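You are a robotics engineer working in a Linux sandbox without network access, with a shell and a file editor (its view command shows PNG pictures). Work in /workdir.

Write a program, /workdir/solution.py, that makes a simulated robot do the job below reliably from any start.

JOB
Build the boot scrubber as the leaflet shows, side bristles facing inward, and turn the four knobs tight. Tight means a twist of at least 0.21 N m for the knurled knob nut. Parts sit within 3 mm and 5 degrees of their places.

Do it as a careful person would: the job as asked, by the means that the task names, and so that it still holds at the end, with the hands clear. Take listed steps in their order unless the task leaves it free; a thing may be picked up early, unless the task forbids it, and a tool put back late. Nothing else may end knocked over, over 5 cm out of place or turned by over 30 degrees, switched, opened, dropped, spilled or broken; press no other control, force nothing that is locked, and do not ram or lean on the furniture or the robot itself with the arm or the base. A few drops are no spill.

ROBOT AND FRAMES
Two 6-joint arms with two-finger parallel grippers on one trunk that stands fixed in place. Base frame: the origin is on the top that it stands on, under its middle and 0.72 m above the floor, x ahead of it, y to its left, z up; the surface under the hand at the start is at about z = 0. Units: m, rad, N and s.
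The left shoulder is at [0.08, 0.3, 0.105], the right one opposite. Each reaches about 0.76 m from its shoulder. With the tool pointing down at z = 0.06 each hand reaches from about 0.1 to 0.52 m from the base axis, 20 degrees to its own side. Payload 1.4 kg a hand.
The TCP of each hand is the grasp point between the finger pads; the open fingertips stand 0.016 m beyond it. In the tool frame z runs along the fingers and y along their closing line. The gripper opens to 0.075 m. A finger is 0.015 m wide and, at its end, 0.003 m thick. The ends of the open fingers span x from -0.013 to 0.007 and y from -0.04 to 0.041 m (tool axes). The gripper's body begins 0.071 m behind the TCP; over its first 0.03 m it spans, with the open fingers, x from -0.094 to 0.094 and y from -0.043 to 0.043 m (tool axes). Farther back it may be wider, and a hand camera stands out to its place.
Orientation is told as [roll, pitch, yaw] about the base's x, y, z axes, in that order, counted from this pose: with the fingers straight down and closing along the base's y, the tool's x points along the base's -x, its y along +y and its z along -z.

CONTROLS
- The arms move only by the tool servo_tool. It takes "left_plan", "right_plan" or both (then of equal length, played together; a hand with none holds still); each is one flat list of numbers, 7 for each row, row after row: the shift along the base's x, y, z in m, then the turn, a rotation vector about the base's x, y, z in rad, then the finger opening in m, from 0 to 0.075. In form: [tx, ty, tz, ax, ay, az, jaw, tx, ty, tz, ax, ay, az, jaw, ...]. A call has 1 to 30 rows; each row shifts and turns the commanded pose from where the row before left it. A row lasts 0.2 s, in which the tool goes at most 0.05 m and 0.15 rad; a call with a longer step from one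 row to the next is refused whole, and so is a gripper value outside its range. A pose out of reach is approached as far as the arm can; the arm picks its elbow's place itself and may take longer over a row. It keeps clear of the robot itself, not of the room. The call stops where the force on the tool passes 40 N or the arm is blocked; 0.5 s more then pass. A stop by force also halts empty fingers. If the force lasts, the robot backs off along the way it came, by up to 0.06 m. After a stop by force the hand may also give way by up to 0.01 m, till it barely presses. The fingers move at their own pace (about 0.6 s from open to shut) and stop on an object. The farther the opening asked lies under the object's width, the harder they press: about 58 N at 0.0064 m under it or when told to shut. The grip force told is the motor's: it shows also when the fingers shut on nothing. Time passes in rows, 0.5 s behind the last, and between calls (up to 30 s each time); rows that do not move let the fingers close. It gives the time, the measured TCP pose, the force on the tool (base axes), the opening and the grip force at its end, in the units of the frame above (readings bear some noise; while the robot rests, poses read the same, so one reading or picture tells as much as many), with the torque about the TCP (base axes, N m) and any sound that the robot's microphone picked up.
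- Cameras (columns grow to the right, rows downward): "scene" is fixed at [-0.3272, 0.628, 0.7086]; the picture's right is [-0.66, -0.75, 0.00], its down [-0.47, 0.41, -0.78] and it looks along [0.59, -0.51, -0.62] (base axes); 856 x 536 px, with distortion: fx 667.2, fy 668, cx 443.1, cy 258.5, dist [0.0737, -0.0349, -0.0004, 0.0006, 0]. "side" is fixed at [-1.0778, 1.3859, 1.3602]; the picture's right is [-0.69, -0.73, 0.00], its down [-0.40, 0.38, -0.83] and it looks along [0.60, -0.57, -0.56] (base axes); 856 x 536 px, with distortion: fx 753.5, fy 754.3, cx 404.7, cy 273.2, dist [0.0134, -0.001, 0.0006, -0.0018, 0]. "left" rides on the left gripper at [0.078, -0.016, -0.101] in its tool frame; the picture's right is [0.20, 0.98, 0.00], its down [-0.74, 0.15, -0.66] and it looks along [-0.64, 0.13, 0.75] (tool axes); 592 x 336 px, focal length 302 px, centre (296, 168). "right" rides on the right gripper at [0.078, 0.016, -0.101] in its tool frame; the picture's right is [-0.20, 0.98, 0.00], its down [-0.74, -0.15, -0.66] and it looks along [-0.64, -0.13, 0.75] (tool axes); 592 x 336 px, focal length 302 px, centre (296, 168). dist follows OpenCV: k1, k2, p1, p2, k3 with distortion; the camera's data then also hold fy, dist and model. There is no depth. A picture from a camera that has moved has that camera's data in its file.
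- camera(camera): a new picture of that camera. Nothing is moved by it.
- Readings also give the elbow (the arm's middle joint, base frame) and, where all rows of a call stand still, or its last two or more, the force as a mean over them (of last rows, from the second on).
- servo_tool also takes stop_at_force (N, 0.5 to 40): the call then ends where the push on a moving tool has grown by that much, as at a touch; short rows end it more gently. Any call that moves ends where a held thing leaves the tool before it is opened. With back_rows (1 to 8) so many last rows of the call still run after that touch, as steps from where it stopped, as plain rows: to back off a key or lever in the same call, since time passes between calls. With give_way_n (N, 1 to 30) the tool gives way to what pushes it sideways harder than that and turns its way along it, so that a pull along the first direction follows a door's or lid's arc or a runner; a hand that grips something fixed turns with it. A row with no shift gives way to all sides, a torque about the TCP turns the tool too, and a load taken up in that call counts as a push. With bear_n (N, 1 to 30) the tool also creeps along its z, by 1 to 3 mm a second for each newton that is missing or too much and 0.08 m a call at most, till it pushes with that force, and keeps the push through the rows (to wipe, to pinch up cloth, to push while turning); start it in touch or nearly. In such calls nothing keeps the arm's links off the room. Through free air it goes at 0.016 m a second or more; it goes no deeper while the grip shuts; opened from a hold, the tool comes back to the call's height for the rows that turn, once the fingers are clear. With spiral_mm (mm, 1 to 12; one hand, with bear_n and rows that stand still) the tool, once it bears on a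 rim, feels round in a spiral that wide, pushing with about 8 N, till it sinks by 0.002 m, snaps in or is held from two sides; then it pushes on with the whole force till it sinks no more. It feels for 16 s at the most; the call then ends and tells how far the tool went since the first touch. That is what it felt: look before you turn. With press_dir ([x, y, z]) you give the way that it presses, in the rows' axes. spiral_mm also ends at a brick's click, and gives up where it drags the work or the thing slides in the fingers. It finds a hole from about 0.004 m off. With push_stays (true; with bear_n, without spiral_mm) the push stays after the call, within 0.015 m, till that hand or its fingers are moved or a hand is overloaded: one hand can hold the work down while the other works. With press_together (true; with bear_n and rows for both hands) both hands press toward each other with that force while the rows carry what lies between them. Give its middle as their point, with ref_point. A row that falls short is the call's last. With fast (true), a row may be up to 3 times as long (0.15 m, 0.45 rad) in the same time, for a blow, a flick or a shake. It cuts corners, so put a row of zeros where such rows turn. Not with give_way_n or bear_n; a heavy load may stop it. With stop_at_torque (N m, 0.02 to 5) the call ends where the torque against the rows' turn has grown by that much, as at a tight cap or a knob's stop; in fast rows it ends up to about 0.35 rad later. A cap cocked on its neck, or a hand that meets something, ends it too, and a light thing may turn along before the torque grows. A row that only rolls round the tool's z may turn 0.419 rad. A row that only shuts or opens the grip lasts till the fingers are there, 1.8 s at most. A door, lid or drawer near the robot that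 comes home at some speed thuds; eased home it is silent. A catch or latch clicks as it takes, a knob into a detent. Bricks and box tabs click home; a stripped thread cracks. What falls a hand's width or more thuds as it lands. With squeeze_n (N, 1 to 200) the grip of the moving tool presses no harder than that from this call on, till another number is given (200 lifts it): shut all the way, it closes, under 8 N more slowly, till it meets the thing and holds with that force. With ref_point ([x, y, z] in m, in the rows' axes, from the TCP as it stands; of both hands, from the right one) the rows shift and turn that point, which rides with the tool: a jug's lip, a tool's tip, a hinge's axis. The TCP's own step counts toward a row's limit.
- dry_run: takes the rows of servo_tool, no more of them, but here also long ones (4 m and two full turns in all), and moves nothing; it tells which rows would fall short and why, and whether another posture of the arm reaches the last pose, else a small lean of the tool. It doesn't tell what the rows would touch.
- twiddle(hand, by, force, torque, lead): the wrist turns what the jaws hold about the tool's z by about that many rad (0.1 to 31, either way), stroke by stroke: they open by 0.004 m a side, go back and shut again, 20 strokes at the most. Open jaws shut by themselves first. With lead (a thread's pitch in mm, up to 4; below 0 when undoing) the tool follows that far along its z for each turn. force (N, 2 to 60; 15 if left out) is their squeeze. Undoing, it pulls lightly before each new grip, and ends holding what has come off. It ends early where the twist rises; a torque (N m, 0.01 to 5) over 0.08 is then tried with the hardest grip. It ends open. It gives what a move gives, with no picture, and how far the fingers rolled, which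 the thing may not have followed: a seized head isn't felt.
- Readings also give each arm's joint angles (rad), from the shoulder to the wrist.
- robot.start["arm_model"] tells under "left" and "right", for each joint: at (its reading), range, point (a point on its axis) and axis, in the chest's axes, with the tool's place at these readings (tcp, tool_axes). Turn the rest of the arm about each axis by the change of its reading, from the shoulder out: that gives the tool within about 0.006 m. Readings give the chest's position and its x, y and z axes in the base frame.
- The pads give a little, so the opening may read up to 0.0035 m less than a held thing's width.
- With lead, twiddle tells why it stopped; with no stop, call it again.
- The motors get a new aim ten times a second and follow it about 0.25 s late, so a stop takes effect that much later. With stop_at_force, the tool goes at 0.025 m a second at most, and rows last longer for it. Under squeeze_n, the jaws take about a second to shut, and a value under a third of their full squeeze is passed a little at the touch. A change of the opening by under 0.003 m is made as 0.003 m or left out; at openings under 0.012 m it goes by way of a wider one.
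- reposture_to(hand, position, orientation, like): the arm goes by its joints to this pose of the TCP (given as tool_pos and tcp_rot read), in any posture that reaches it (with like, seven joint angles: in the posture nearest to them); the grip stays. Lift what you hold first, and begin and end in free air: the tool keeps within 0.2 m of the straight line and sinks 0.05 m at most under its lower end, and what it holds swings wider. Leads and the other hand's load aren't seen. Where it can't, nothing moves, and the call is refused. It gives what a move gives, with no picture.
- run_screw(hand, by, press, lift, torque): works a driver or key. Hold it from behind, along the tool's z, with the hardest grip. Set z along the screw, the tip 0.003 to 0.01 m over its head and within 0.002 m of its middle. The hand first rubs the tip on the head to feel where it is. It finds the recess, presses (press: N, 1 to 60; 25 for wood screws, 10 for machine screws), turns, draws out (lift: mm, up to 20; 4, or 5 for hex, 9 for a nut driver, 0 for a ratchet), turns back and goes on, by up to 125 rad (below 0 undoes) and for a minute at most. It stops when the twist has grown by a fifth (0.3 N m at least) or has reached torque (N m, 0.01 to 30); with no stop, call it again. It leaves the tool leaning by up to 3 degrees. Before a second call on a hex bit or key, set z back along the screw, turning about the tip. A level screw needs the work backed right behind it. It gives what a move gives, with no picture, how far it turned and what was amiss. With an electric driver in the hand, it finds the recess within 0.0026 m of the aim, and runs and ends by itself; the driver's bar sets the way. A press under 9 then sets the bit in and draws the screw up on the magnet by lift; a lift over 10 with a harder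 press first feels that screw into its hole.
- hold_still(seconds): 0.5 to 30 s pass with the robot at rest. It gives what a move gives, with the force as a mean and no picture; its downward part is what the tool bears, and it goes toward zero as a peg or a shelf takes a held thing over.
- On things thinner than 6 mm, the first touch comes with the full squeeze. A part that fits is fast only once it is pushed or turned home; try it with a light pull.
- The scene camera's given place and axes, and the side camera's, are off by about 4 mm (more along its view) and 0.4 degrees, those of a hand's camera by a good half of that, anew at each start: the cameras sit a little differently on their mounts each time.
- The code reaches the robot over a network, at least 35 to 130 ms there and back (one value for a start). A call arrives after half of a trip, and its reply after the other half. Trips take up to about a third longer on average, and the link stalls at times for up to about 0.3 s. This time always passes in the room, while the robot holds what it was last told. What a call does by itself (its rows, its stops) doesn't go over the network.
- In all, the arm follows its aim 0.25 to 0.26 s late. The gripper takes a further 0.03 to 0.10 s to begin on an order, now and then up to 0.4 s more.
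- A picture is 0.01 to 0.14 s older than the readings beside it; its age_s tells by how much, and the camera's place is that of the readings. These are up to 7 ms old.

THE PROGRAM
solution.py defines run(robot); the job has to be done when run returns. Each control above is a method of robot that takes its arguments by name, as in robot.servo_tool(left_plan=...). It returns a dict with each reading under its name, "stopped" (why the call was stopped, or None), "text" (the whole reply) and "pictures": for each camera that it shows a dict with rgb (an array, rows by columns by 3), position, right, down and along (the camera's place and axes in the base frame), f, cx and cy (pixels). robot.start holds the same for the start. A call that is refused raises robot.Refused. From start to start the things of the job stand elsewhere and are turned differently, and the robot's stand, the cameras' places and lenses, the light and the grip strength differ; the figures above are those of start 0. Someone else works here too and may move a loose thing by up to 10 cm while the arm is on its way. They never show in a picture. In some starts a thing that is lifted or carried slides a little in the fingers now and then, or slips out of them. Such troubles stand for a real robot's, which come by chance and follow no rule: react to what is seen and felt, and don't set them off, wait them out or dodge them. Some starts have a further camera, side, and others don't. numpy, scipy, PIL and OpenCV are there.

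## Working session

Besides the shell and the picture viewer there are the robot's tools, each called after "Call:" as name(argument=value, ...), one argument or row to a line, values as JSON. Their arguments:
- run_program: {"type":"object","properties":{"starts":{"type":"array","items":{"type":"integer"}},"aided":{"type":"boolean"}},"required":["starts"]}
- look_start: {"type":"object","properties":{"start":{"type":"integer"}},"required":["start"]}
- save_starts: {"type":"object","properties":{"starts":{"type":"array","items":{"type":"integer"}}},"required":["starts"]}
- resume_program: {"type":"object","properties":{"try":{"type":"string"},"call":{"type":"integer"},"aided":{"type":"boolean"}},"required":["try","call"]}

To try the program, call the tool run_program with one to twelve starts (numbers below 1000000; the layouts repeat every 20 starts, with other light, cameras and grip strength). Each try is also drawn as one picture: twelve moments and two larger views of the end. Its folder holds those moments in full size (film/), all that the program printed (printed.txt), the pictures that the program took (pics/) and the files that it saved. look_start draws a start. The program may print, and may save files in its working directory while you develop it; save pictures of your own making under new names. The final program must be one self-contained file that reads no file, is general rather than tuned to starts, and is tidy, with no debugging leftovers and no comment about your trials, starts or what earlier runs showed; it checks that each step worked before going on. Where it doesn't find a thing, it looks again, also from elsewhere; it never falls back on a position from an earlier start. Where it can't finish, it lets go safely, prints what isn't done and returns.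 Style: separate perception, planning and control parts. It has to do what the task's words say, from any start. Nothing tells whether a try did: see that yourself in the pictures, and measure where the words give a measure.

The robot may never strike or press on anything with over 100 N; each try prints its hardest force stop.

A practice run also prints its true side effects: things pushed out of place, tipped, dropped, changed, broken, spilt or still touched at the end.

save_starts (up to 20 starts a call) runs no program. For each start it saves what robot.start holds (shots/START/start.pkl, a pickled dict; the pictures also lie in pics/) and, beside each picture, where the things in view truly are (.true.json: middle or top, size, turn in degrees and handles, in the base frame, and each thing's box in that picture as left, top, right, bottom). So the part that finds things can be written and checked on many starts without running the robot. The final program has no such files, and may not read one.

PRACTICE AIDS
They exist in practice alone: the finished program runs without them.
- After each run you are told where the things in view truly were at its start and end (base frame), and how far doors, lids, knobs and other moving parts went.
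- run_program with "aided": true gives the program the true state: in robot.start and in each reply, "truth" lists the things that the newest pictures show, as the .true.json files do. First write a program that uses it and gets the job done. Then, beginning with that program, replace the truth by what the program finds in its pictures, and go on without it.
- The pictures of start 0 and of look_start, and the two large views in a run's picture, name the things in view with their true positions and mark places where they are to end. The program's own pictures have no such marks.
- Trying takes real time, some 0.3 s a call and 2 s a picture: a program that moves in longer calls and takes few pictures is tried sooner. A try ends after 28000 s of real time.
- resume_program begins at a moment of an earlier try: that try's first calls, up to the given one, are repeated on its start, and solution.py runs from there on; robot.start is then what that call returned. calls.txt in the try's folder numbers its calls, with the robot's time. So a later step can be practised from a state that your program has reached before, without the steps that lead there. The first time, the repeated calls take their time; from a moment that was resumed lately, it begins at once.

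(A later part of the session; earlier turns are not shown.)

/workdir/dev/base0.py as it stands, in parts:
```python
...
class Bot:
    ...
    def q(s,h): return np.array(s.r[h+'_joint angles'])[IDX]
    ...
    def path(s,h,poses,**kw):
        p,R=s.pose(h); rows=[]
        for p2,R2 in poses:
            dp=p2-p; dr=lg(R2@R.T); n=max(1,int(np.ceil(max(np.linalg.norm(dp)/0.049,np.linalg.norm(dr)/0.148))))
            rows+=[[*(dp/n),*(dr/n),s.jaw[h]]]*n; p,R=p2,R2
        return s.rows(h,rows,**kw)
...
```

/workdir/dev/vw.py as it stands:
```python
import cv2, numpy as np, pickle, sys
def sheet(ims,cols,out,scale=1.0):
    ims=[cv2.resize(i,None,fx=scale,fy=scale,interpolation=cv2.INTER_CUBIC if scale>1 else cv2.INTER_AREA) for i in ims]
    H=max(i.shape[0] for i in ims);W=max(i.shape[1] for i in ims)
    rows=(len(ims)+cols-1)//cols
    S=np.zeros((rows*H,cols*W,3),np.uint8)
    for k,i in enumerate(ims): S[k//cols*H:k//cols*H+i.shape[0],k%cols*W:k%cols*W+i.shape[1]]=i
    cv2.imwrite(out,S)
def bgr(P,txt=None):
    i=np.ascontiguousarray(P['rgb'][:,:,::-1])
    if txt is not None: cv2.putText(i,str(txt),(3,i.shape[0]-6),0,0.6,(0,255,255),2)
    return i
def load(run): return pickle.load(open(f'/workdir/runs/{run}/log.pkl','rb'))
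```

View /workdir/v/a.png

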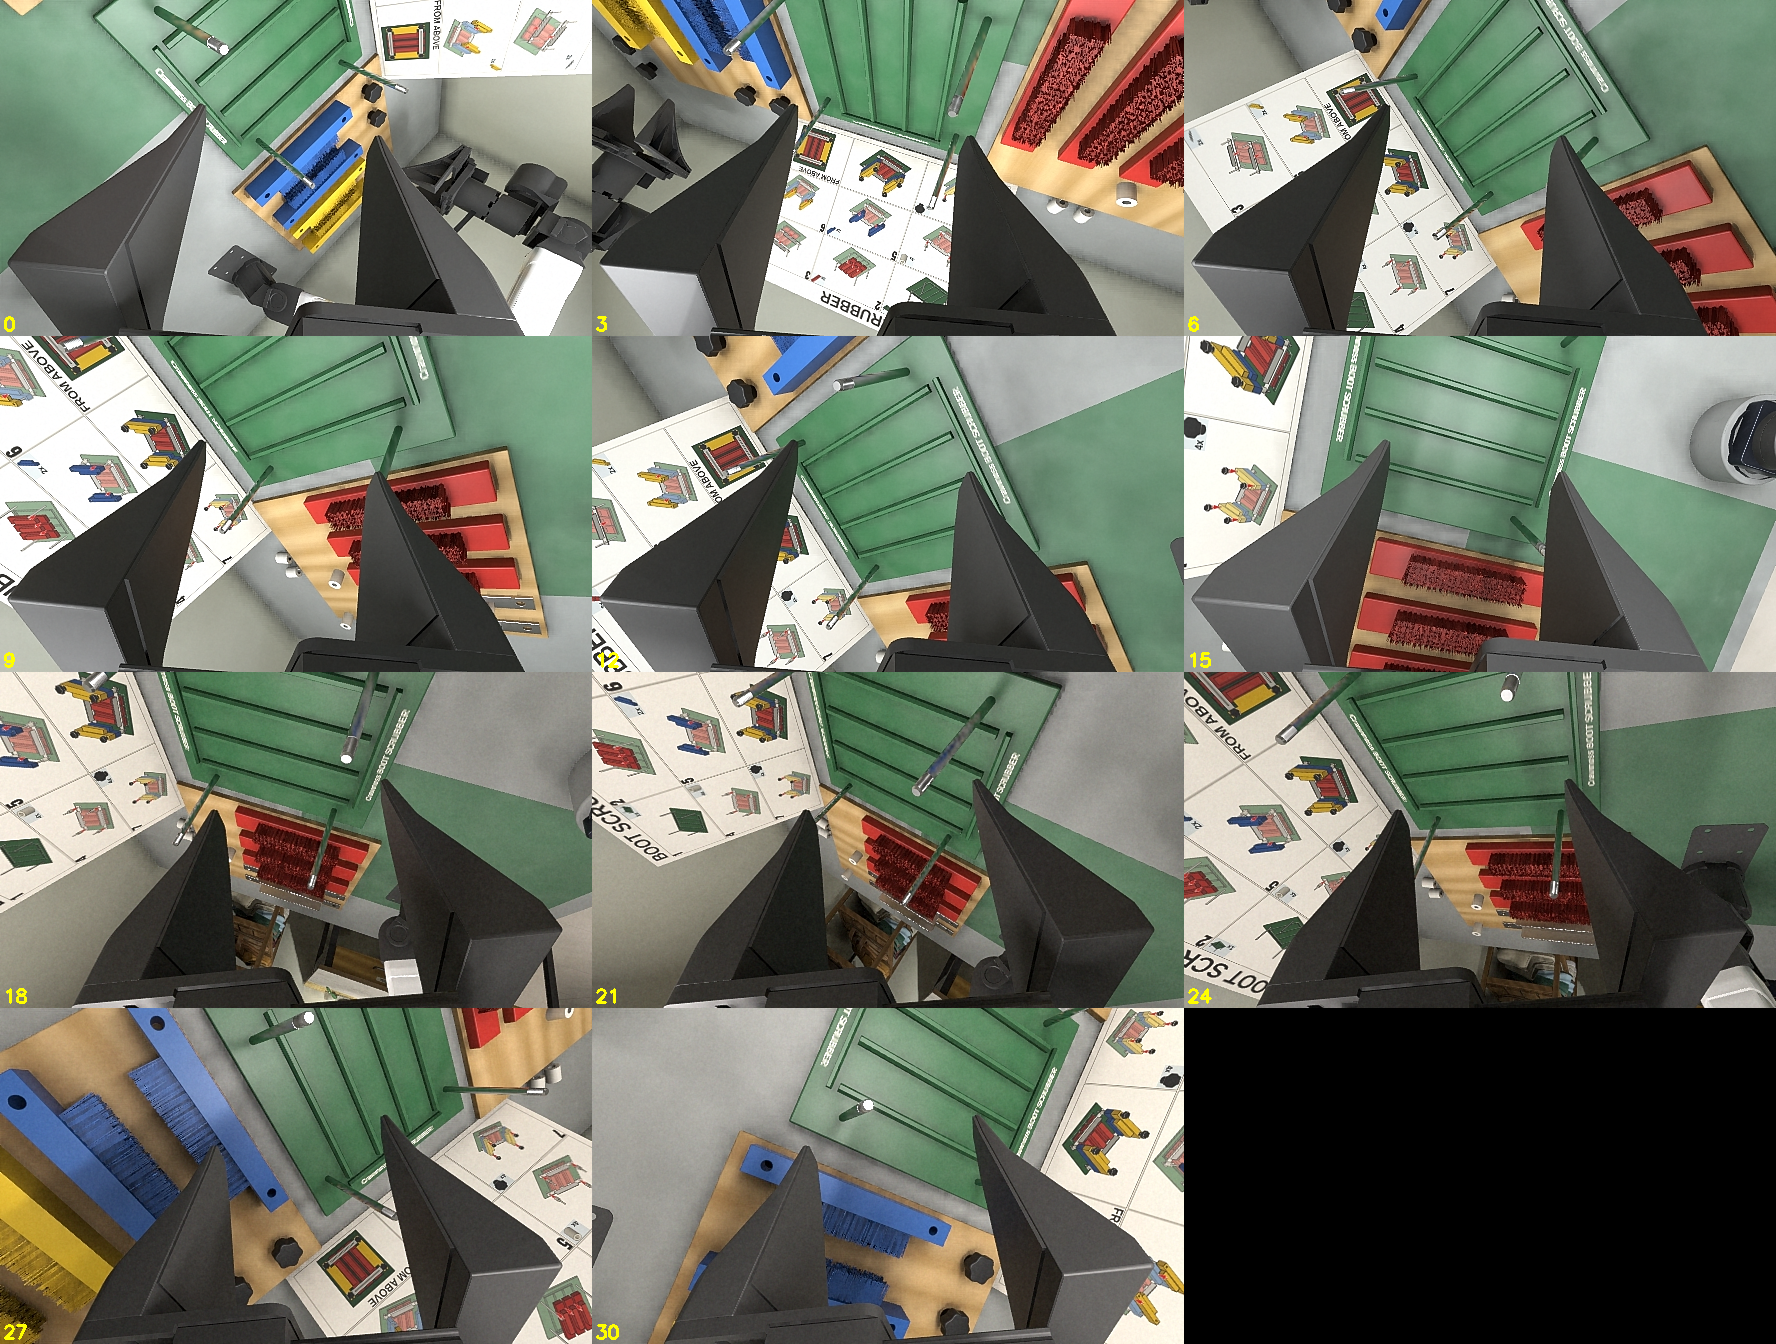

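```bash
cd /workdir; cat >> dev/vw.py <<'EOF'
def proj(P,X):
    R=np.array([P['right'],P['down'],P['along']]); c=(np.atleast_2d(X)-P['position'])@R.T
    return np.c_[P['cx']+P['f']*c[:,0]/c[:,2],P['cy']+P['f']*c[:,1]/c[:,2]]
def box_edges(c,s):
    c=np.array(c);s=np.array(s)/2;E=[]
    for a in range(3):
        for u in(-1,1):
            for v in(-1,1):
                p=np.zeros(3);p[(a+1)%3]=u;p[(a+2)%3]=v;q=p.copy();p[a]=-1;q[a]=1
                E.append((c+p*s,c+q*s))
    return E
def draw(im,P,E,col=(0,0,255),sc=1):
    for a,b in E:
        X=a+np.linspace(0,1,12)[:,None]*(b-a)
        X=X[(X-P['position'])@P['along']>0.02]
        if len(X)<2: continue
        u=(proj(P,X)+0.5)*sc-0.5
        cv2.polylines(im,[np.round(u*16).astype(np.int32)],False,col,1,cv2.LINE_AA,4)
EOF
python3 -c "
import sys; sys.path.insert(0,'dev')
from vw import *
out=[]
for run,ii in (('004_start0',[3,15,27]),('004_start1',[3,15,27]),('004_start2',[3,15,27])):
  L=load(run)['log']
  for i in ii:
    P=L[i]['pic']; im=bgr(P,i)
    E=box_edges([0.325,0.058,0.005],[0.26,0.25,0.01])+[(np.array([0.325+a,0.058+b,0.01]),np.array([0.325+a,0.058+b,0.128])) for a in(-0.085,0.085) for b in(-0.1,0.1)]
    draw(im,P,E); out.append(im)
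sheet(out,3,'v/a.png')
"
```

```text
(no output)
```

View /workdir/v/a.png

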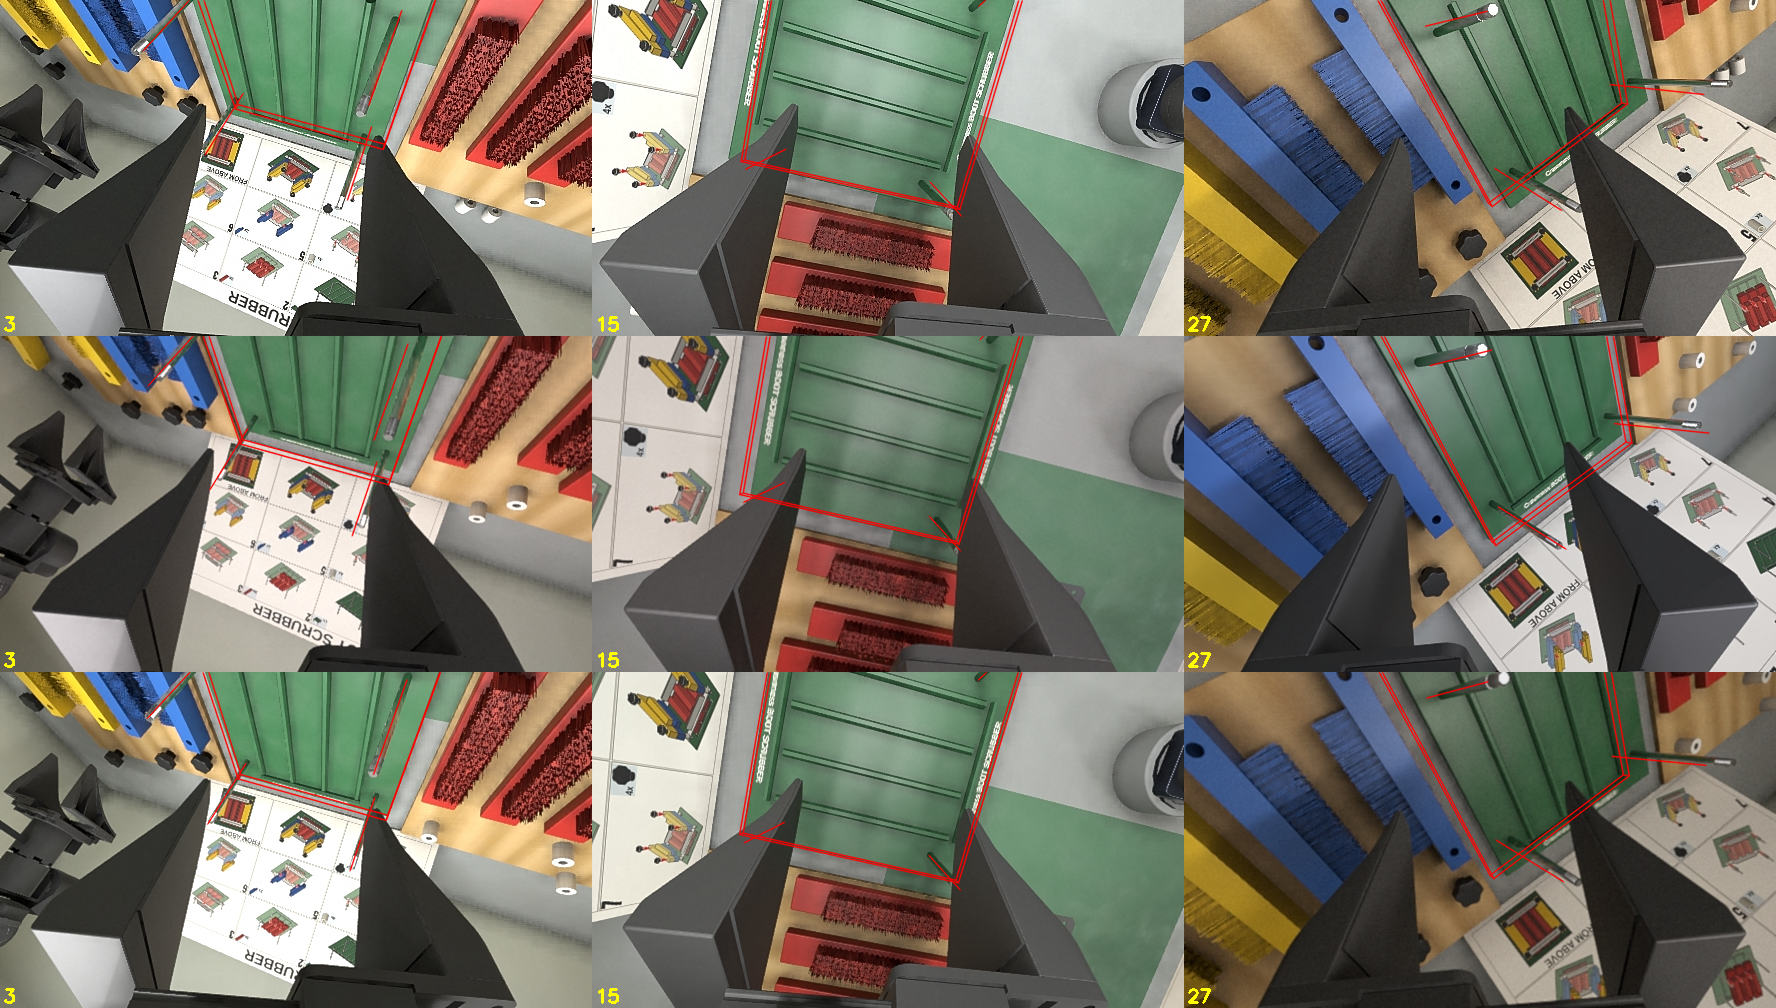

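```bash
cd /workdir; cat >> dev/vw.py <<'EOF'
def rect(P,x0,x1,y0,y1,z,res=0.0004):
    xs=np.arange(x1,x0,-res);ys=np.arange(y1,y0,-res)
    X,Y=np.meshgrid(xs,ys,indexing='ij')
    u=proj(P,np.c_[X.ravel(),Y.ravel(),np.full(X.size,z)]).astype(np.float32).reshape(*X.shape,2)
    return cv2.remap(bgr(P),u[...,0],u[...,1],cv2.INTER_CUBIC)
EOF
python3 -c "
import sys; sys.path.insert(0,'dev')
from vw import *
L=load('004_start0')['log']
sheet([bgr(L[15]['pic'])[0:240,130:450],bgr(L[21]['pic'])[0:240,170:490],bgr(L[27]['pic'])[0:240,0:320],bgr(L[30]['pic'])[0:240,130:450]],2,'v/a.png',2.8)
"
```

```text
(no output)
```

View /workdir/v/a.png

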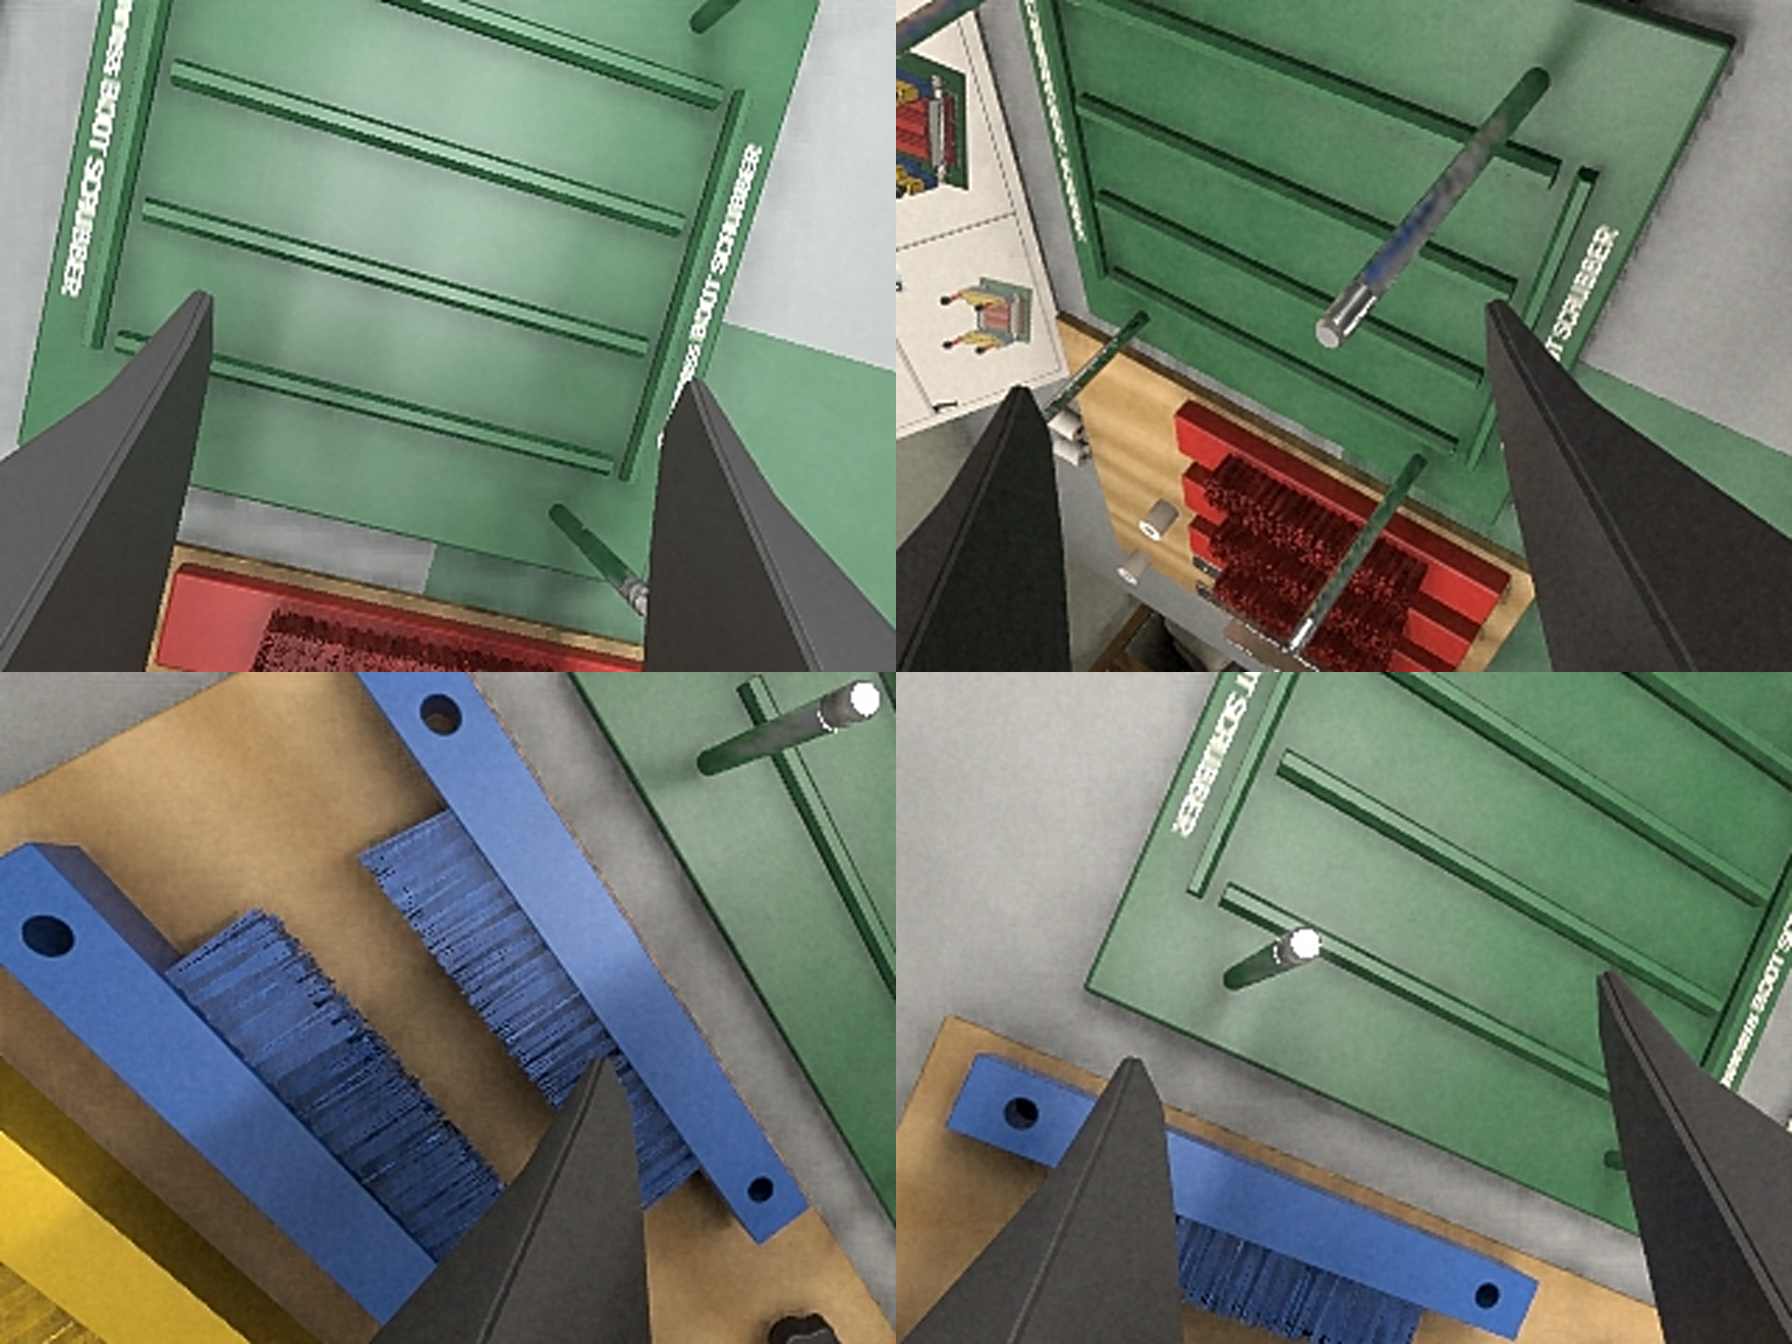

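```bash
cd /workdir; python3 -c "
import sys; sys.path.insert(0,'dev')
from vw import *
L=load('004_start1')['log']
out=[]
for i in (13,15):
  im=rect(L[i]['pic'],0.16,0.49,-0.1,0.22,0.01,0.0004)
  for k in range(0,800,50):
    cv2.line(im,(k,0),(k,8),(0,0,255));cv2.putText(im,str(k),(k,20),0,0.4,(0,0,255));cv2.line(im,(0,k),(8,k),(0,0,255));cv2.putText(im,str(k),(10,k+4),0,0.4,(0,0,255))
  out.append(im)
sheet(out,2,'v/a.png',1)
"
```

```text
(no output)
```

View /workdir/v/a.png

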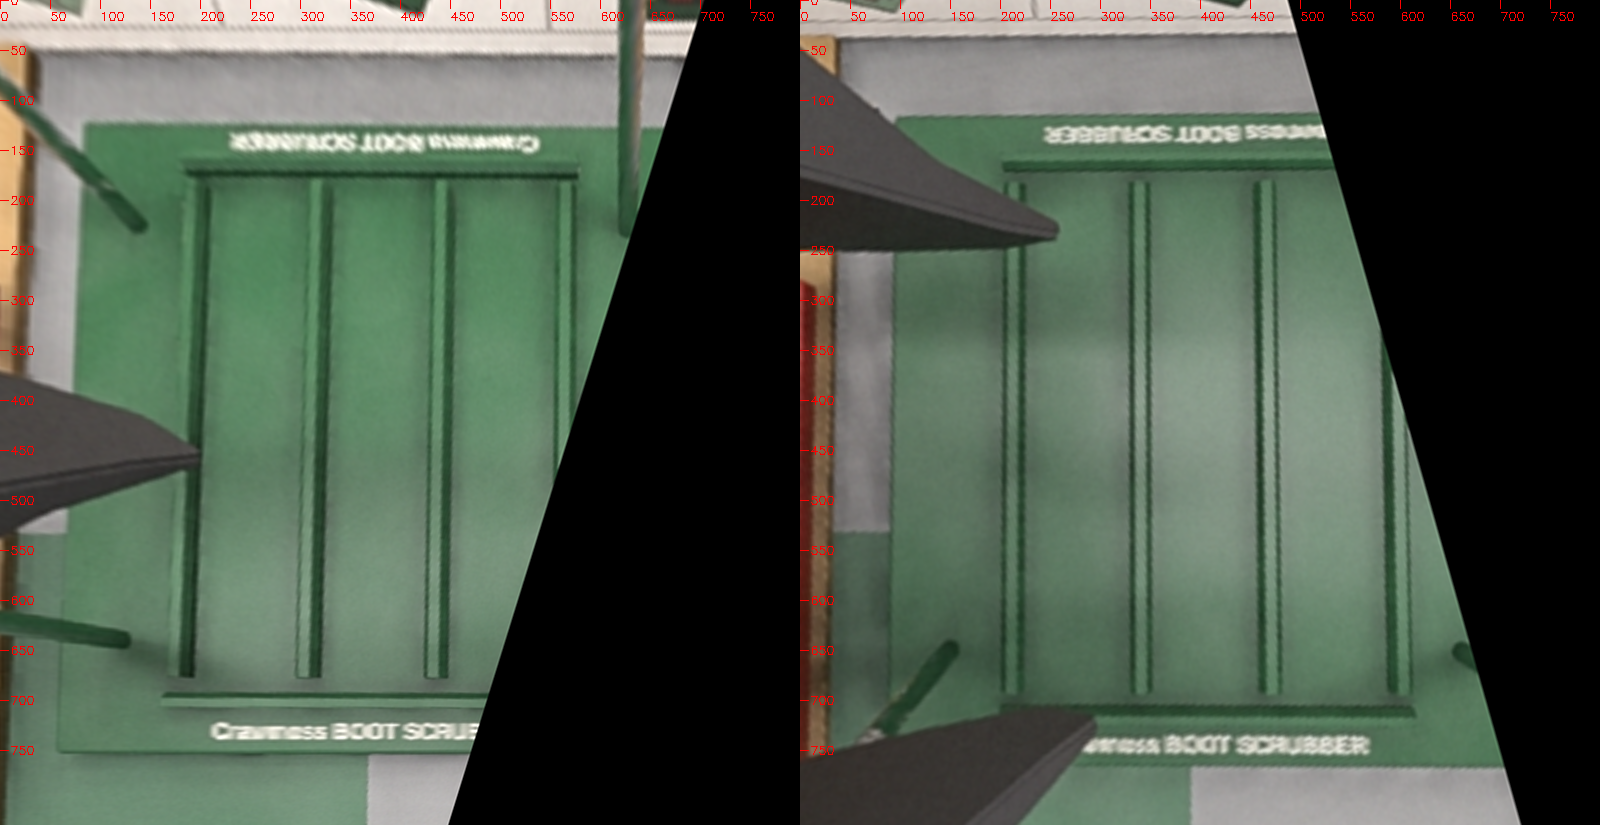

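```bash
cd /workdir; cat > dev/eng0.py <<'EOF'
import numpy as np, cv2
from scipy.spatial import ConvexHull
from scipy.spatial.transform import Rotation as Rot
from scipy.ndimage import gaussian_filter1d
def T_(p=(0,0,0),R=np.eye(3)):
    T=np.eye(4);T[:3,:3]=R;T[:3,3]=p;return T
def inv(T): return T_(-T[:3,:3].T@T[:3,3],T[:3,:3].T)
def ap(T,X): return X@T[:3,:3].T+T[:3,3]
def ex(d): return T_(d[:3],Rot.from_rotvec(d[3:]).as_matrix())
def lg6(T): return np.r_[T[:3,3],Rot.from_matrix(T[:3,:3]).as_rotvec()]
def camT(P):
    R=np.array([P['right'],P['down'],P['along']]).T
    return T_(P['position'],Rot.from_matrix(R).as_matrix())
def hull_planes(V):
    eq=ConvexHull(V).equations
    return eq[np.unique(np.round(eq,5),axis=0,return_index=True)[1]]
def frustum(c,h0,h1,z0,z1):
    "rectangle half sizes h0 at z0 and h1 at z1 -> 8 vertices"
    s=np.array([[-1,-1],[1,-1],[1,1],[-1,1]])
    return np.r_[np.c_[c+s*h0,[z0]*4],np.c_[c+s*h1,[z1]*4]]
BOXE=[(0,1,0,2),(1,2,0,3),(2,3,0,4),(3,0,0,5),(4,5,1,2),(5,6,1,3),(6,7,1,4),(7,4,1,5),(0,4,2,5),(1,5,2,3),(2,6,3,4),(3,7,4,5)]
BOXF=[(0,3,1),(4,5,7),(0,1,4),(1,2,5),(2,3,6),(3,0,7)]
def box_planes(V):
    out=[]
    for a,b,c in BOXF:
        n=np.cross(V[b]-V[a],V[c]-V[a]);n/=np.linalg.norm(n);out.append(np.r_[n,-n@V[a]])
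    return np.array(out)
def blocked(planes,eye,X,gap=0.0015):
    "is segment eye->X cut by convex solid (planes: M,K,4)"
    D=X-eye; L=np.linalg.norm(D,axis=1); 
    e=planes[...,:3]@eye+planes[...,3]            # M,K
    d=np.einsum('mkc,nc->nmk',planes[...,:3],D/L[:,None])
    with np.errstate(divide='ignore',invalid='ignore'):
        t=-e/d
    t0=np.where(d<0,t,-1e9).max(2); t1=np.where(d>=0,t,1e9).min(2)
    return ((t1-t0>1e-4)&(t0<L[:,None]-gap)&(t1>0)).any(1)
def profiles(img,u,n,rng,step=0.5,tw=1.5):
    s=np.arange(-rng,rng+1e-6,step); t=np.stack([-n[:,1],n[:,0]],1)
    acc=0
    for k in(-tw,0,tw):
        m=(u[:,None]+s[None,:,None]*n[:,None]+k*t[:,None]).astype(np.float32)
        acc=acc+cv2.remap(img,m[...,0],m[...,1],cv2.INTER_LINEAR,borderMode=cv2.BORDER_REPLICATE)
    return s,acc/3
def find_edges(img,u,n,pol,sig):
    s,pr=profiles(img,u,n,np.ceil(2.5*sig+2))
    g=gaussian_filter1d(pr,1.2,axis=1,order=1,mode='nearest')*2
    lum=pr.mean((1,2))[:,None]+20
    sc=np.where(pol[:,None]==0,np.linalg.norm(g,axis=2)/3**.5,np.maximum(pol[:,None]*g.mean(2),0))/lum
    pk=(sc[:,1:-1]>=sc[:,:-2])&(sc[:,1:-1]>sc[:,2:])
    val=np.where(pk,np.minimum(sc[:,1:-1],0.1+0.2*sc[:,1:-1])*np.exp(-0.5*(s[1:-1]/sig/1.5)**2),0)
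    i=val.argmax(1)+1; r=np.arange(len(u))
    a,b,c=sc[r,i-1],sc[r,i],sc[r,i+1]
    off=s[i]+0.5*0.5*(a-c)/np.minimum(a-2*b+c,-1e-9)
    w=np.where(val.max(1)>0,np.clip((b-0.015)/0.05,0,1),0)
    return np.where(w>0,off,0),w
EOF
cat > dev/geo1.py <<'EOF'
import sys; sys.path.insert(0,'/workdir/dev')
from eng0 import *; from vw import *
G0=dict(pt=0.008,sp=0.050,rb=0.004,rt=0.002,rh=0.005,rl=0.102,ex=0.110,eb=0.003,et=0.002,eh=0.005,el=0.082,sx=0.085,sy=0.102,sr=0.0036,tr=0.004,top=0.128,tl=0.013)
def model(g,eye):
    B=[frustum(np.zeros(2),np.array([.13,.125]),np.array([.13,.125]),0,g['pt'])]
    for k in(-1.5,-.5,.5,1.5): B.append(frustum(np.array([0,k*g['sp']]),np.array([g['rl'],g['rb']]),np.array([g['rl'],g['rt']]),g['pt'],g['pt']+g['rh']))
    for k in(-1,1): B.append(frustum(np.array([k*g['ex'],0]),np.array([g['eb'],g['el']]),np.array([g['et'],g['el']]),g['pt'],g['pt']+g['eh']))
    P=[];T=[];N1=[];N2=[];K=[];PL=[]
    for bi,V in enumerate(B):
        pl=box_planes(V);PL.append(pl)
        for a,b,f1,f2 in BOXE:
            L=np.linalg.norm(V[b]-V[a])
            if L<0.02: continue
            n=40 if bi==0 else 24
            P.append(V[a]+((np.arange(n)+.5)/n)[:,None]*(V[b]-V[a]));T.append(np.tile((V[b]-V[a])/L,(n,1)))
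            n1=pl[f1,:3] if (f1 or bi==0) else np.array([0,0,1.])
            N1.append(np.tile(n1,(n,1)));N2.append(np.tile(pl[f2,:3],(n,1)));K.append(np.full(n,(0 if bi==0 else 1 if f1 else 2)))
    for a in(-1,1):
        for b in(-1,1):
            c=np.array([a*g['sx'],b*g['sy'],0]); v=eye-c; v[2]=0; v/=np.linalg.norm(v); w=np.array([-v[1],v[0],0])
            for s in(-1,1):
                for z,r in((np.linspace(0.015,0.105,16),g['sr']),(g['top']-np.linspace(0.002,0.010,4),g['tr'])):
                    n=len(z);P.append(c+s*w*r+z[:,None]*[0,0,1]);T.append(np.tile([0,0,1.],(n,1)));N1.append(np.tile(v,(n,1)));N2.append(np.tile(-v,(n,1)));K.append(np.full(n,3))
            an=np.linspace(-1.1,1.1,7); d=-np.cos(an)[:,None]*v+np.sin(an)[:,None]*w
            P.append(c+d*g['tr']+[0,0,g['top']]);T.append(np.cross([0,0,1.],d));N1.append(np.tile([0,0,1.],(7,1)));N2.append(d);K.append(np.full(7,4))
            d=-d
            P.append(c+d*g['sr']+[0,0,g['pt']]);T.append(np.cross([0,0,1.],d));N1.append(np.tile([0,0,-1.],(7,1)));N2.append(d);K.append(np.full(7,5))
    return [np.concatenate(x) for x in(P,T,N1,N2,K)]+[np.array(PL)]
def pix(P,Xc): return np.c_[P['cx']+P['f']*Xc[:,0]/Xc[:,2],P['cy']+P['f']*Xc[:,1]/Xc[:,2]]
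FM={'left':[(205,95),(0,255),(0,336),(180,336),(215,110)]}
def fmask(cam):
    m=np.zeros((336,592),np.uint8)
    for poly in([(200,88),(0,250),(0,336),(190,336),(225,100)],[(365,120),(345,290),(280,300),(260,336),(560,336),(500,235),(395,120)],[(0,322),(592,322),(592,336),(0,336)]):
        cv2.fillPoly(m,[np.array(poly)],1)
    return m if cam=='left' else m[:,::-1]
def samples(g,Tbc,P,cam):
    X,T,N1,N2,K,PL=model(g,Tbc[:3,3]); eye=Tbc[:3,3]; Tcb=inv(Tbc)
    v=eye-X; v/=np.linalg.norm(v,axis=1)[:,None]; f1=(N1*v).sum(1); f2=(N2*v).sum(1)
    ok=np.where(K==2,f2>0.1,(f1>0.05)|(f2>0.05))
    Xc=ap(Tcb,X); ok&=Xc[:,2]>0.03; u=pix(P,Xc); ok&=(u[:,0]>4)&(u[:,0]<587)&(u[:,1]>4)&(u[:,1]<331)
    ui=np.clip(u,0,[591,335]).astype(int); ok&=fmask(cam)[ui[:,1],ui[:,0]]==0
    ok&=~blocked(PL,eye,X)
    t=pix(P,ap(Tcb,X+1e-4*T))-u; t/=np.linalg.norm(t,axis=1)[:,None]; n=np.c_[-t[:,1],t[:,0]]
    # direction into the side face (face 2): brighter away from it
    into=np.cross(N2,T); into*=np.where(K==2,np.sign(into[:,2]),-np.sign(into[:,2]))[:,None]
    s=np.sign(((pix(P,ap(Tcb,X+1e-4*into))-u)*n).sum(1))
    pol=np.where((K<=2)&(f2>0.1)&((f1>0)|(K==2)),-s,0)
    ok&=~((K==1)&(f2<0.1))
    return X,u,n,pol,ok,K
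def jac(P,Xc,n):
    z=Xc[:,2]; a=P['f']*np.c_[n[:,0]/z,n[:,1]/z,-(n[:,0]*Xc[:,0]+n[:,1]*Xc[:,1])/z**2]
    return np.c_[-a,-np.cross(Xc,a)]   # camera moved by ex(d) in its own frame
def coarse(g,Tbc,P,cam):
    img=cv2.GaussianBlur(P['rgb'].astype(np.float32),(0,0),1.3); l=np.log(img.mean(2)+20)
    gx=cv2.Sobel(l,cv2.CV_32F,1,0)/8;gy=cv2.Sobel(l,cv2.CV_32F,0,1)/8
    best=(-1,None)
    for rz in np.radians(np.arange(-6,6.1,1)):
        T=Tbc@ex(np.array([0,0,0,0,0,rz])); X,u,n,pol,ok,K=samples(g,T,P,cam); ok&=K<=2
        u=u[ok];n=n[ok];pol=pol[ok]
        dx,dy=np.meshgrid(np.arange(-30,31,1.5),np.arange(-30,31,1.5)); 
        mx=(u[None,:,0]+dx.reshape(-1,1)).astype(np.float32);my=(u[None,:,1]+dy.reshape(-1,1)).astype(np.float32)
        gn=cv2.remap(gx,mx,my,1)*n[:,0]+cv2.remap(gy,mx,my,1)*n[:,1]
        sc=np.tanh(np.where(pol==0,np.abs(gn)*0.7,gn*pol)/0.04).sum(1); i=sc.argmax()
        if sc[i]>best[0]: best=(sc[i],T@ex(np.array([0,0,0,dy.ravel()[i]/P['f']*0.9,-dx.ravel()[i]/P['f']*0.9,0])))
    return best[1]
def fit(g,Tbc,T0,P,cam,sigs=(3,2,1.5,1,1)):
    img=P['rgb'].astype(np.float32); W0=np.diag(1/np.array([.008]*3+[.06]*3)**2)
    for sig in sigs:
        X,u,n,pol,ok,K=samples(g,Tbc,P,cam); X,u,n,pol=X[ok],u[ok],n[ok],pol[ok]
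        off,w=find_edges(img,u,n,pol,sig); tgt=(u*n).sum(1)+off
        for it in range(4):
            Xc=ap(inv(Tbc),X); r=tgt-(pix(P,Xc)*n).sum(1); J=jac(P,Xc,n)
            ww=w/(1+(r/(0.5*sig))**2)
            H=J.T@(J*ww[:,None]); d=np.linalg.solve(H+W0,J.T@(ww*r)-W0@lg6(inv(T0)@Tbc)); Tbc=Tbc@ex(d)
    return Tbc,dict(ok=ok,n=n,tgt=tgt,ww=ww,r=r,J=J,H=H,K=K[ok],u=u,w=w)
if __name__=='__main__':
    D=[]
    for s in(0,1,2,16):
        for l in load(f'004_start{s}')['log'][:32]:
            B=T_([0.375 if s==16 else 0.325,0.058,0]); T0=inv(B)@camT(l['pic'])
            D.append(dict(s=s,l=l,B=B,T0=T0,T=coarse(G0,T0,l['pic'],l['cam'])))
    g=dict(G0); keys=[k for k in g if k not in('tl',)]
    for it in range(6):
        A=np.zeros((len(keys),)*2);b=np.zeros(len(keys));sc=[]
        for d in D:
            P=d['l']['pic']; d['T'],f=fit(g,d['T'],d['T0'],P,d['l']['cam'],(3,2,1.5,1) if it<2 else (1,1)); d['f']=f
            d['q']=f['ww'].sum()/max(len(f['ww']),1); sc.append(d['q'])
            if d['q']<0.35: continue
            X=model(g,d['T'][:3,3])[0][f['ok']]; u0=(pix(P,ap(inv(d['T']),X))*f['n']).sum(1); Jg=[]
            for k in keys:
                g2=dict(g);g2[k]+=1e-4; Jg.append(((pix(P,ap(inv(d['T']),model(g2,d['T'][:3,3])[0][f['ok']]))*f['n']).sum(1)-u0)/1e-4)
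            Jg=np.array(Jg).T; W=f['ww'][:,None]; Hc=np.linalg.inv(f['H']+np.eye(6)*10); C=Jg.T@(W*f['J'])
            A+=Jg.T@(W*Jg)-C@Hc@C.T; b+=Jg.T@(f['ww']*f['r'])-C@Hc@(f['J'].T@(f['ww']*f['r']))
        dg=np.linalg.solve(A+np.eye(len(keys))*1e3,b)*1.5
        for k,v in zip(keys,dg): g[k]+=v
        print(np.round(np.percentile(sc,[5,25,50,90]),2),{k:round(float(v)*1000,2) for k,v in g.items()},flush=True)
    pickle.dump((g,D),open('/workdir/dev/geo1.pkl','wb'))
EOF
time python3 dev/geo1.py
```

```text
[0.35 0.5  0.54 0.61] {'pt': 8.01, 'sp': 50.38, 'rb': 4.72, 'rt': 2.04, 'rh': 6.02, 'rl': 127.82, 'ex': 109.87, 'eb': 3.22, 'et': 1.54, 'eh': 2.79, 'el': 83.72, 'sx': 85.34, 'sy': 101.42, 'sr': 3.74, 'tr': 3.76, 'top': 126.91, 'tl': 13.0}
[0.36 0.61 0.67 0.72] {'pt': 8.05, 'sp': 50.47, 'rb': 4.66, 'rt': 2.04, 'rh': 6.26, 'rl': 171.56, 'ex': 109.81, 'eb': 3.4, 'et': 1.6, 'eh': 2.48, 'el': 86.02, 'sx': 85.58, 'sy': 101.15, 'sr': 3.78, 'tr': 3.7, 'top': 126.26, 'tl': 13.0}
[0.31 0.55 0.62 0.69] {'pt': 8.1, 'sp': 50.45, 'rb': 4.64, 'rt': 2.06, 'rh': 6.4, 'rl': 164.58, 'ex': 109.78, 'eb': 3.43, 'et': 1.64, 'eh': 2.53, 'el': 87.96, 'sx': 85.67, 'sy': 101.03, 'sr': 3.78, 'tr': 3.71, 'top': 126.09, 'tl': 13.0}
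[0.32 0.55 0.62 0.69] {'pt': 8.16, 'sp': 50.44, 'rb': 4.62, 'rt': 2.06, 'rh': 6.39, 'rl': 168.19, 'ex': 109.77, 'eb': 3.45, 'et': 1.66, 'eh': 2.53, 'el': 86.07, 'sx': 85.71, 'sy': 100.99, 'sr': 3.77, 'tr': 3.72, 'top': 126.02, 'tl': 13.0}
[0.32 0.56 0.62 0.69] {'pt': 8.19, 'sp': 50.43, 'rb': 4.61, 'rt': 2.06, 'rh': 6.44, 'rl': 174.24, 'ex': 109.76, 'eb': 3.45, 'et': 1.66, 'eh': 2.54, 'el': 85.28, 'sx': 85.72, 'sy': 100.97, 'sr': 3.78, 'tr': 3.74, 'top': 126.0, 'tl': 13.0}
[0.31 0.56 0.63 0.7 ] {'pt': 8.23, 'sp': 50.42, 'rb': 4.6, 'rt': 2.06, 'rh': 6.44, 'rl': 173.86, 'ex': 109.75, 'eb': 3.43, 'et': 1.66, 'eh': 2.54, 'el': 86.2, 'sx': 85.72, 'sy': 100.95, 'sr': 3.78, 'tr': 3.74, 'top': 126.0, 'tl': 13.0}
real	1m37.800s
user	1m40.635s
sys	0m4.957s
```

```bash
cd /workdir; sed -i "s/if k not in('tl',)/if k not in('tl','rl','el')/; s/range(6):/range(5):/; s/^G0=.*/G0=dict(pt=0.008,sp=0.0504,rb=0.0046,rt=0.002,rh=0.0064,rl=0.102,ex=0.110,eb=0.0034,et=0.0017,eh=0.0035,el=0.082,sx=0.0857,sy=0.101,sr=0.0038,tr=0.0038,top=0.127,tl=0.013)/" dev/geo1.py; python3 dev/geo1.py | tail -2; cat > dev/t1.py <<'EOF'
from geo1 import *
g,D=pickle.load(open('/workdir/dev/geo1.pkl','rb'))
out=[]
for i in (15,21,30,47):
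    d=D[i];P=d['l']['pic'];f=d['f'];S=3
    im=cv2.resize(bgr(P),None,fx=S,fy=S,interpolation=cv2.INTER_CUBIC)
    X=model(g,d['T'][:3,3])[0][f['ok']];u=pix(P,ap(inv(d['T']),X))
    for p,w in zip(u,f['ww']): cv2.circle(im,tuple(np.round(((p+.5)*S-.5)*16).astype(int)),18,(0,0,255) if w>0.4 else (255,0,255),-1,cv2.LINE_AA,4)
    out.append(im[:660,450:1350])
sheet(out,2,'/workdir/v/a.png')
for d in D[:64]:
    if d['q']>0.45: e=lg6(inv(d['T0'])@d['T']); print(d['s'],d['l']['cam'],'%.2f'%d['q'],np.round(e[:3]*1000,1),np.round(np.degrees(e[3:]),2),np.round(np.sqrt(np.diag(np.linalg.inv(d['f']['H'])))[:3]*500,2))
EOF
cd dev; python3 t1.py | head -30
```

```text
[0.44 0.69 0.74 0.8 ] {'pt': 8.31, 'sp': 50.46, 'rb': 4.68, 'rt': 2.06, 'rh': 6.25, 'rl': 102.0, 'ex': 109.87, 'eb': 3.5, 'et': 1.67, 'eh': 2.45, 'el': 82.0, 'sx': 85.81, 'sy': 101.02, 'sr': 3.79, 'tr': 3.75, 'top': 126.03, 'tl': 13.0}
[0.44 0.69 0.74 0.8 ] {'pt': 8.38, 'sp': 50.46, 'rb': 4.68, 'rt': 2.06, 'rh': 6.25, 'rl': 102.0, 'ex': 109.87, 'eb': 3.5, 'et': 1.67, 'eh': 2.45, 'el': 82.0, 'sx': 85.81, 'sy': 101.02, 'sr': 3.79, 'tr': 3.75, 'top': 126.08, 'tl': 13.0}
0 left 0.78 [-6.8 -6.3  3.6] [-0.37 -0.45 -1.88] [0.31 0.28 0.18]
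0 left 0.79 [-3.8 -6.9  3.9] [-0.23 -0.22 -2.09] [0.27 0.39 0.19]
0 left 0.79 [ 3.8 -1.2  2.7] [ 1.17  1.01 -1.46] [0.22 0.19 0.08]
0 left 0.83 [ 4.1 -1.8  0.4] [ 1.16  1.05 -1.23] [0.24 0.25 0.16]
0 left 0.79 [2.8 3.1 2.6] [ 1.13  1.3  -1.36] [0.34 0.29 0.14]
0 left 0.76 [5.5 0.7 4.4] [ 0.87  1.67 -1.  ] [0.34 0.31 0.15]
0 left 0.79 [5.9 1.7 3.2] [ 1.04  1.31 -0.82] [0.44 0.37 0.17]
0 left 0.47 [2.6 7.  2.4] [2.22 4.2  0.01] [0.68 0.45 0.23]
0 left 0.80 [3.8 3.  6.1] [ 0.74  1.66 -0.56] [0.37 0.39 0.26]
0 left 0.80 [ 5.2 -0.3  6.9] [ 0.55  1.87 -0.29] [0.47 0.34 0.16]
0 left 0.82 [3.3 2.5 6.3] [ 0.77  1.95 -0.26] [0.65 0.56 0.16]
0 left 0.80 [ 5.  -0.1  8.6] [-0.03  2.05 -0.09] [0.36 0.31 0.15]
0 left 0.49 [10.8  2.1  0.9] [0.79 3.29 0.22] [0.75 0.37 0.14]
0 left 0.80 [1.6 4.7 8. ] [ 0.57  2.11 -0.33] [0.58 0.37 0.11]
0 left 0.72 [-4.1  4.   4.5] [ 0.68  2.35 -0.71] [0.75 0.88 0.3 ]
0 right 0.65 [ 3.4 -5.7 -9. ] [ 1.63 -1.23  4.6 ] [0.23 0.25 0.13]
0 right 0.71 [-0.2 -5.4 -7.5] [ 2.13 -0.65  3.92] [0.34 0.37 0.16]
0 right 0.70 [ 2.7 -9.6 -7.6] [ 2.83 -0.19  2.9 ] [0.2  0.22 0.14]
0 right 0.75 [ 0.8 -6.6 -6.6] [ 2.85 -0.58  2.64] [0.23 0.23 0.11]
0 right 0.77 [  0.5 -10.8  -4.3] [2.77 0.21 1.67] [0.31 0.25 0.11]
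0 right 0.79 [ -0.1 -10.9  -7.5] [2.95 0.23 1.61] [0.21 0.21 0.14]
0 right 0.73 [ 0.6 -1.6 -7.5] [ 2.53 -2.09  3.59] [0.25 0.3  0.15]
0 right 0.74 [-1.5 -7.6 -7.8] [ 3.11 -0.72  2.41] [0.26 0.35 0.13]
0 right 0.81 [-3.3 -5.5 -6.5] [ 3.52 -1.11  1.77] [0.21 0.24 0.11]
0 right 0.81 [ 3.6  7.5 -1.3] [ 1.58 -4.4   2.17] [0.32 0.22 0.15]
0 right 0.69 [-7.1 -3.5  0.1] [ 2.12 -2.69 -0.45] [0.22 0.32 0.13]
0 right 0.83 [4.6 6.7 0.4] [ 1.6  -4.22  2.01] [0.29 0.25 0.22]
0 right 0.84 [-7.2  2.8  1.8] [ 1.42 -4.18  0.45] [0.29 0.25 0.2 ]
0 right 0.59 [-1.7 -4.1 -3. ] [-1.5  -3.71  2.28] [0.65 0.55 0.56]
0 right 0.78 [8.4 5.4 5.6] [-0.67 -4.82  1.68] [0.33 0.27 0.28]
```

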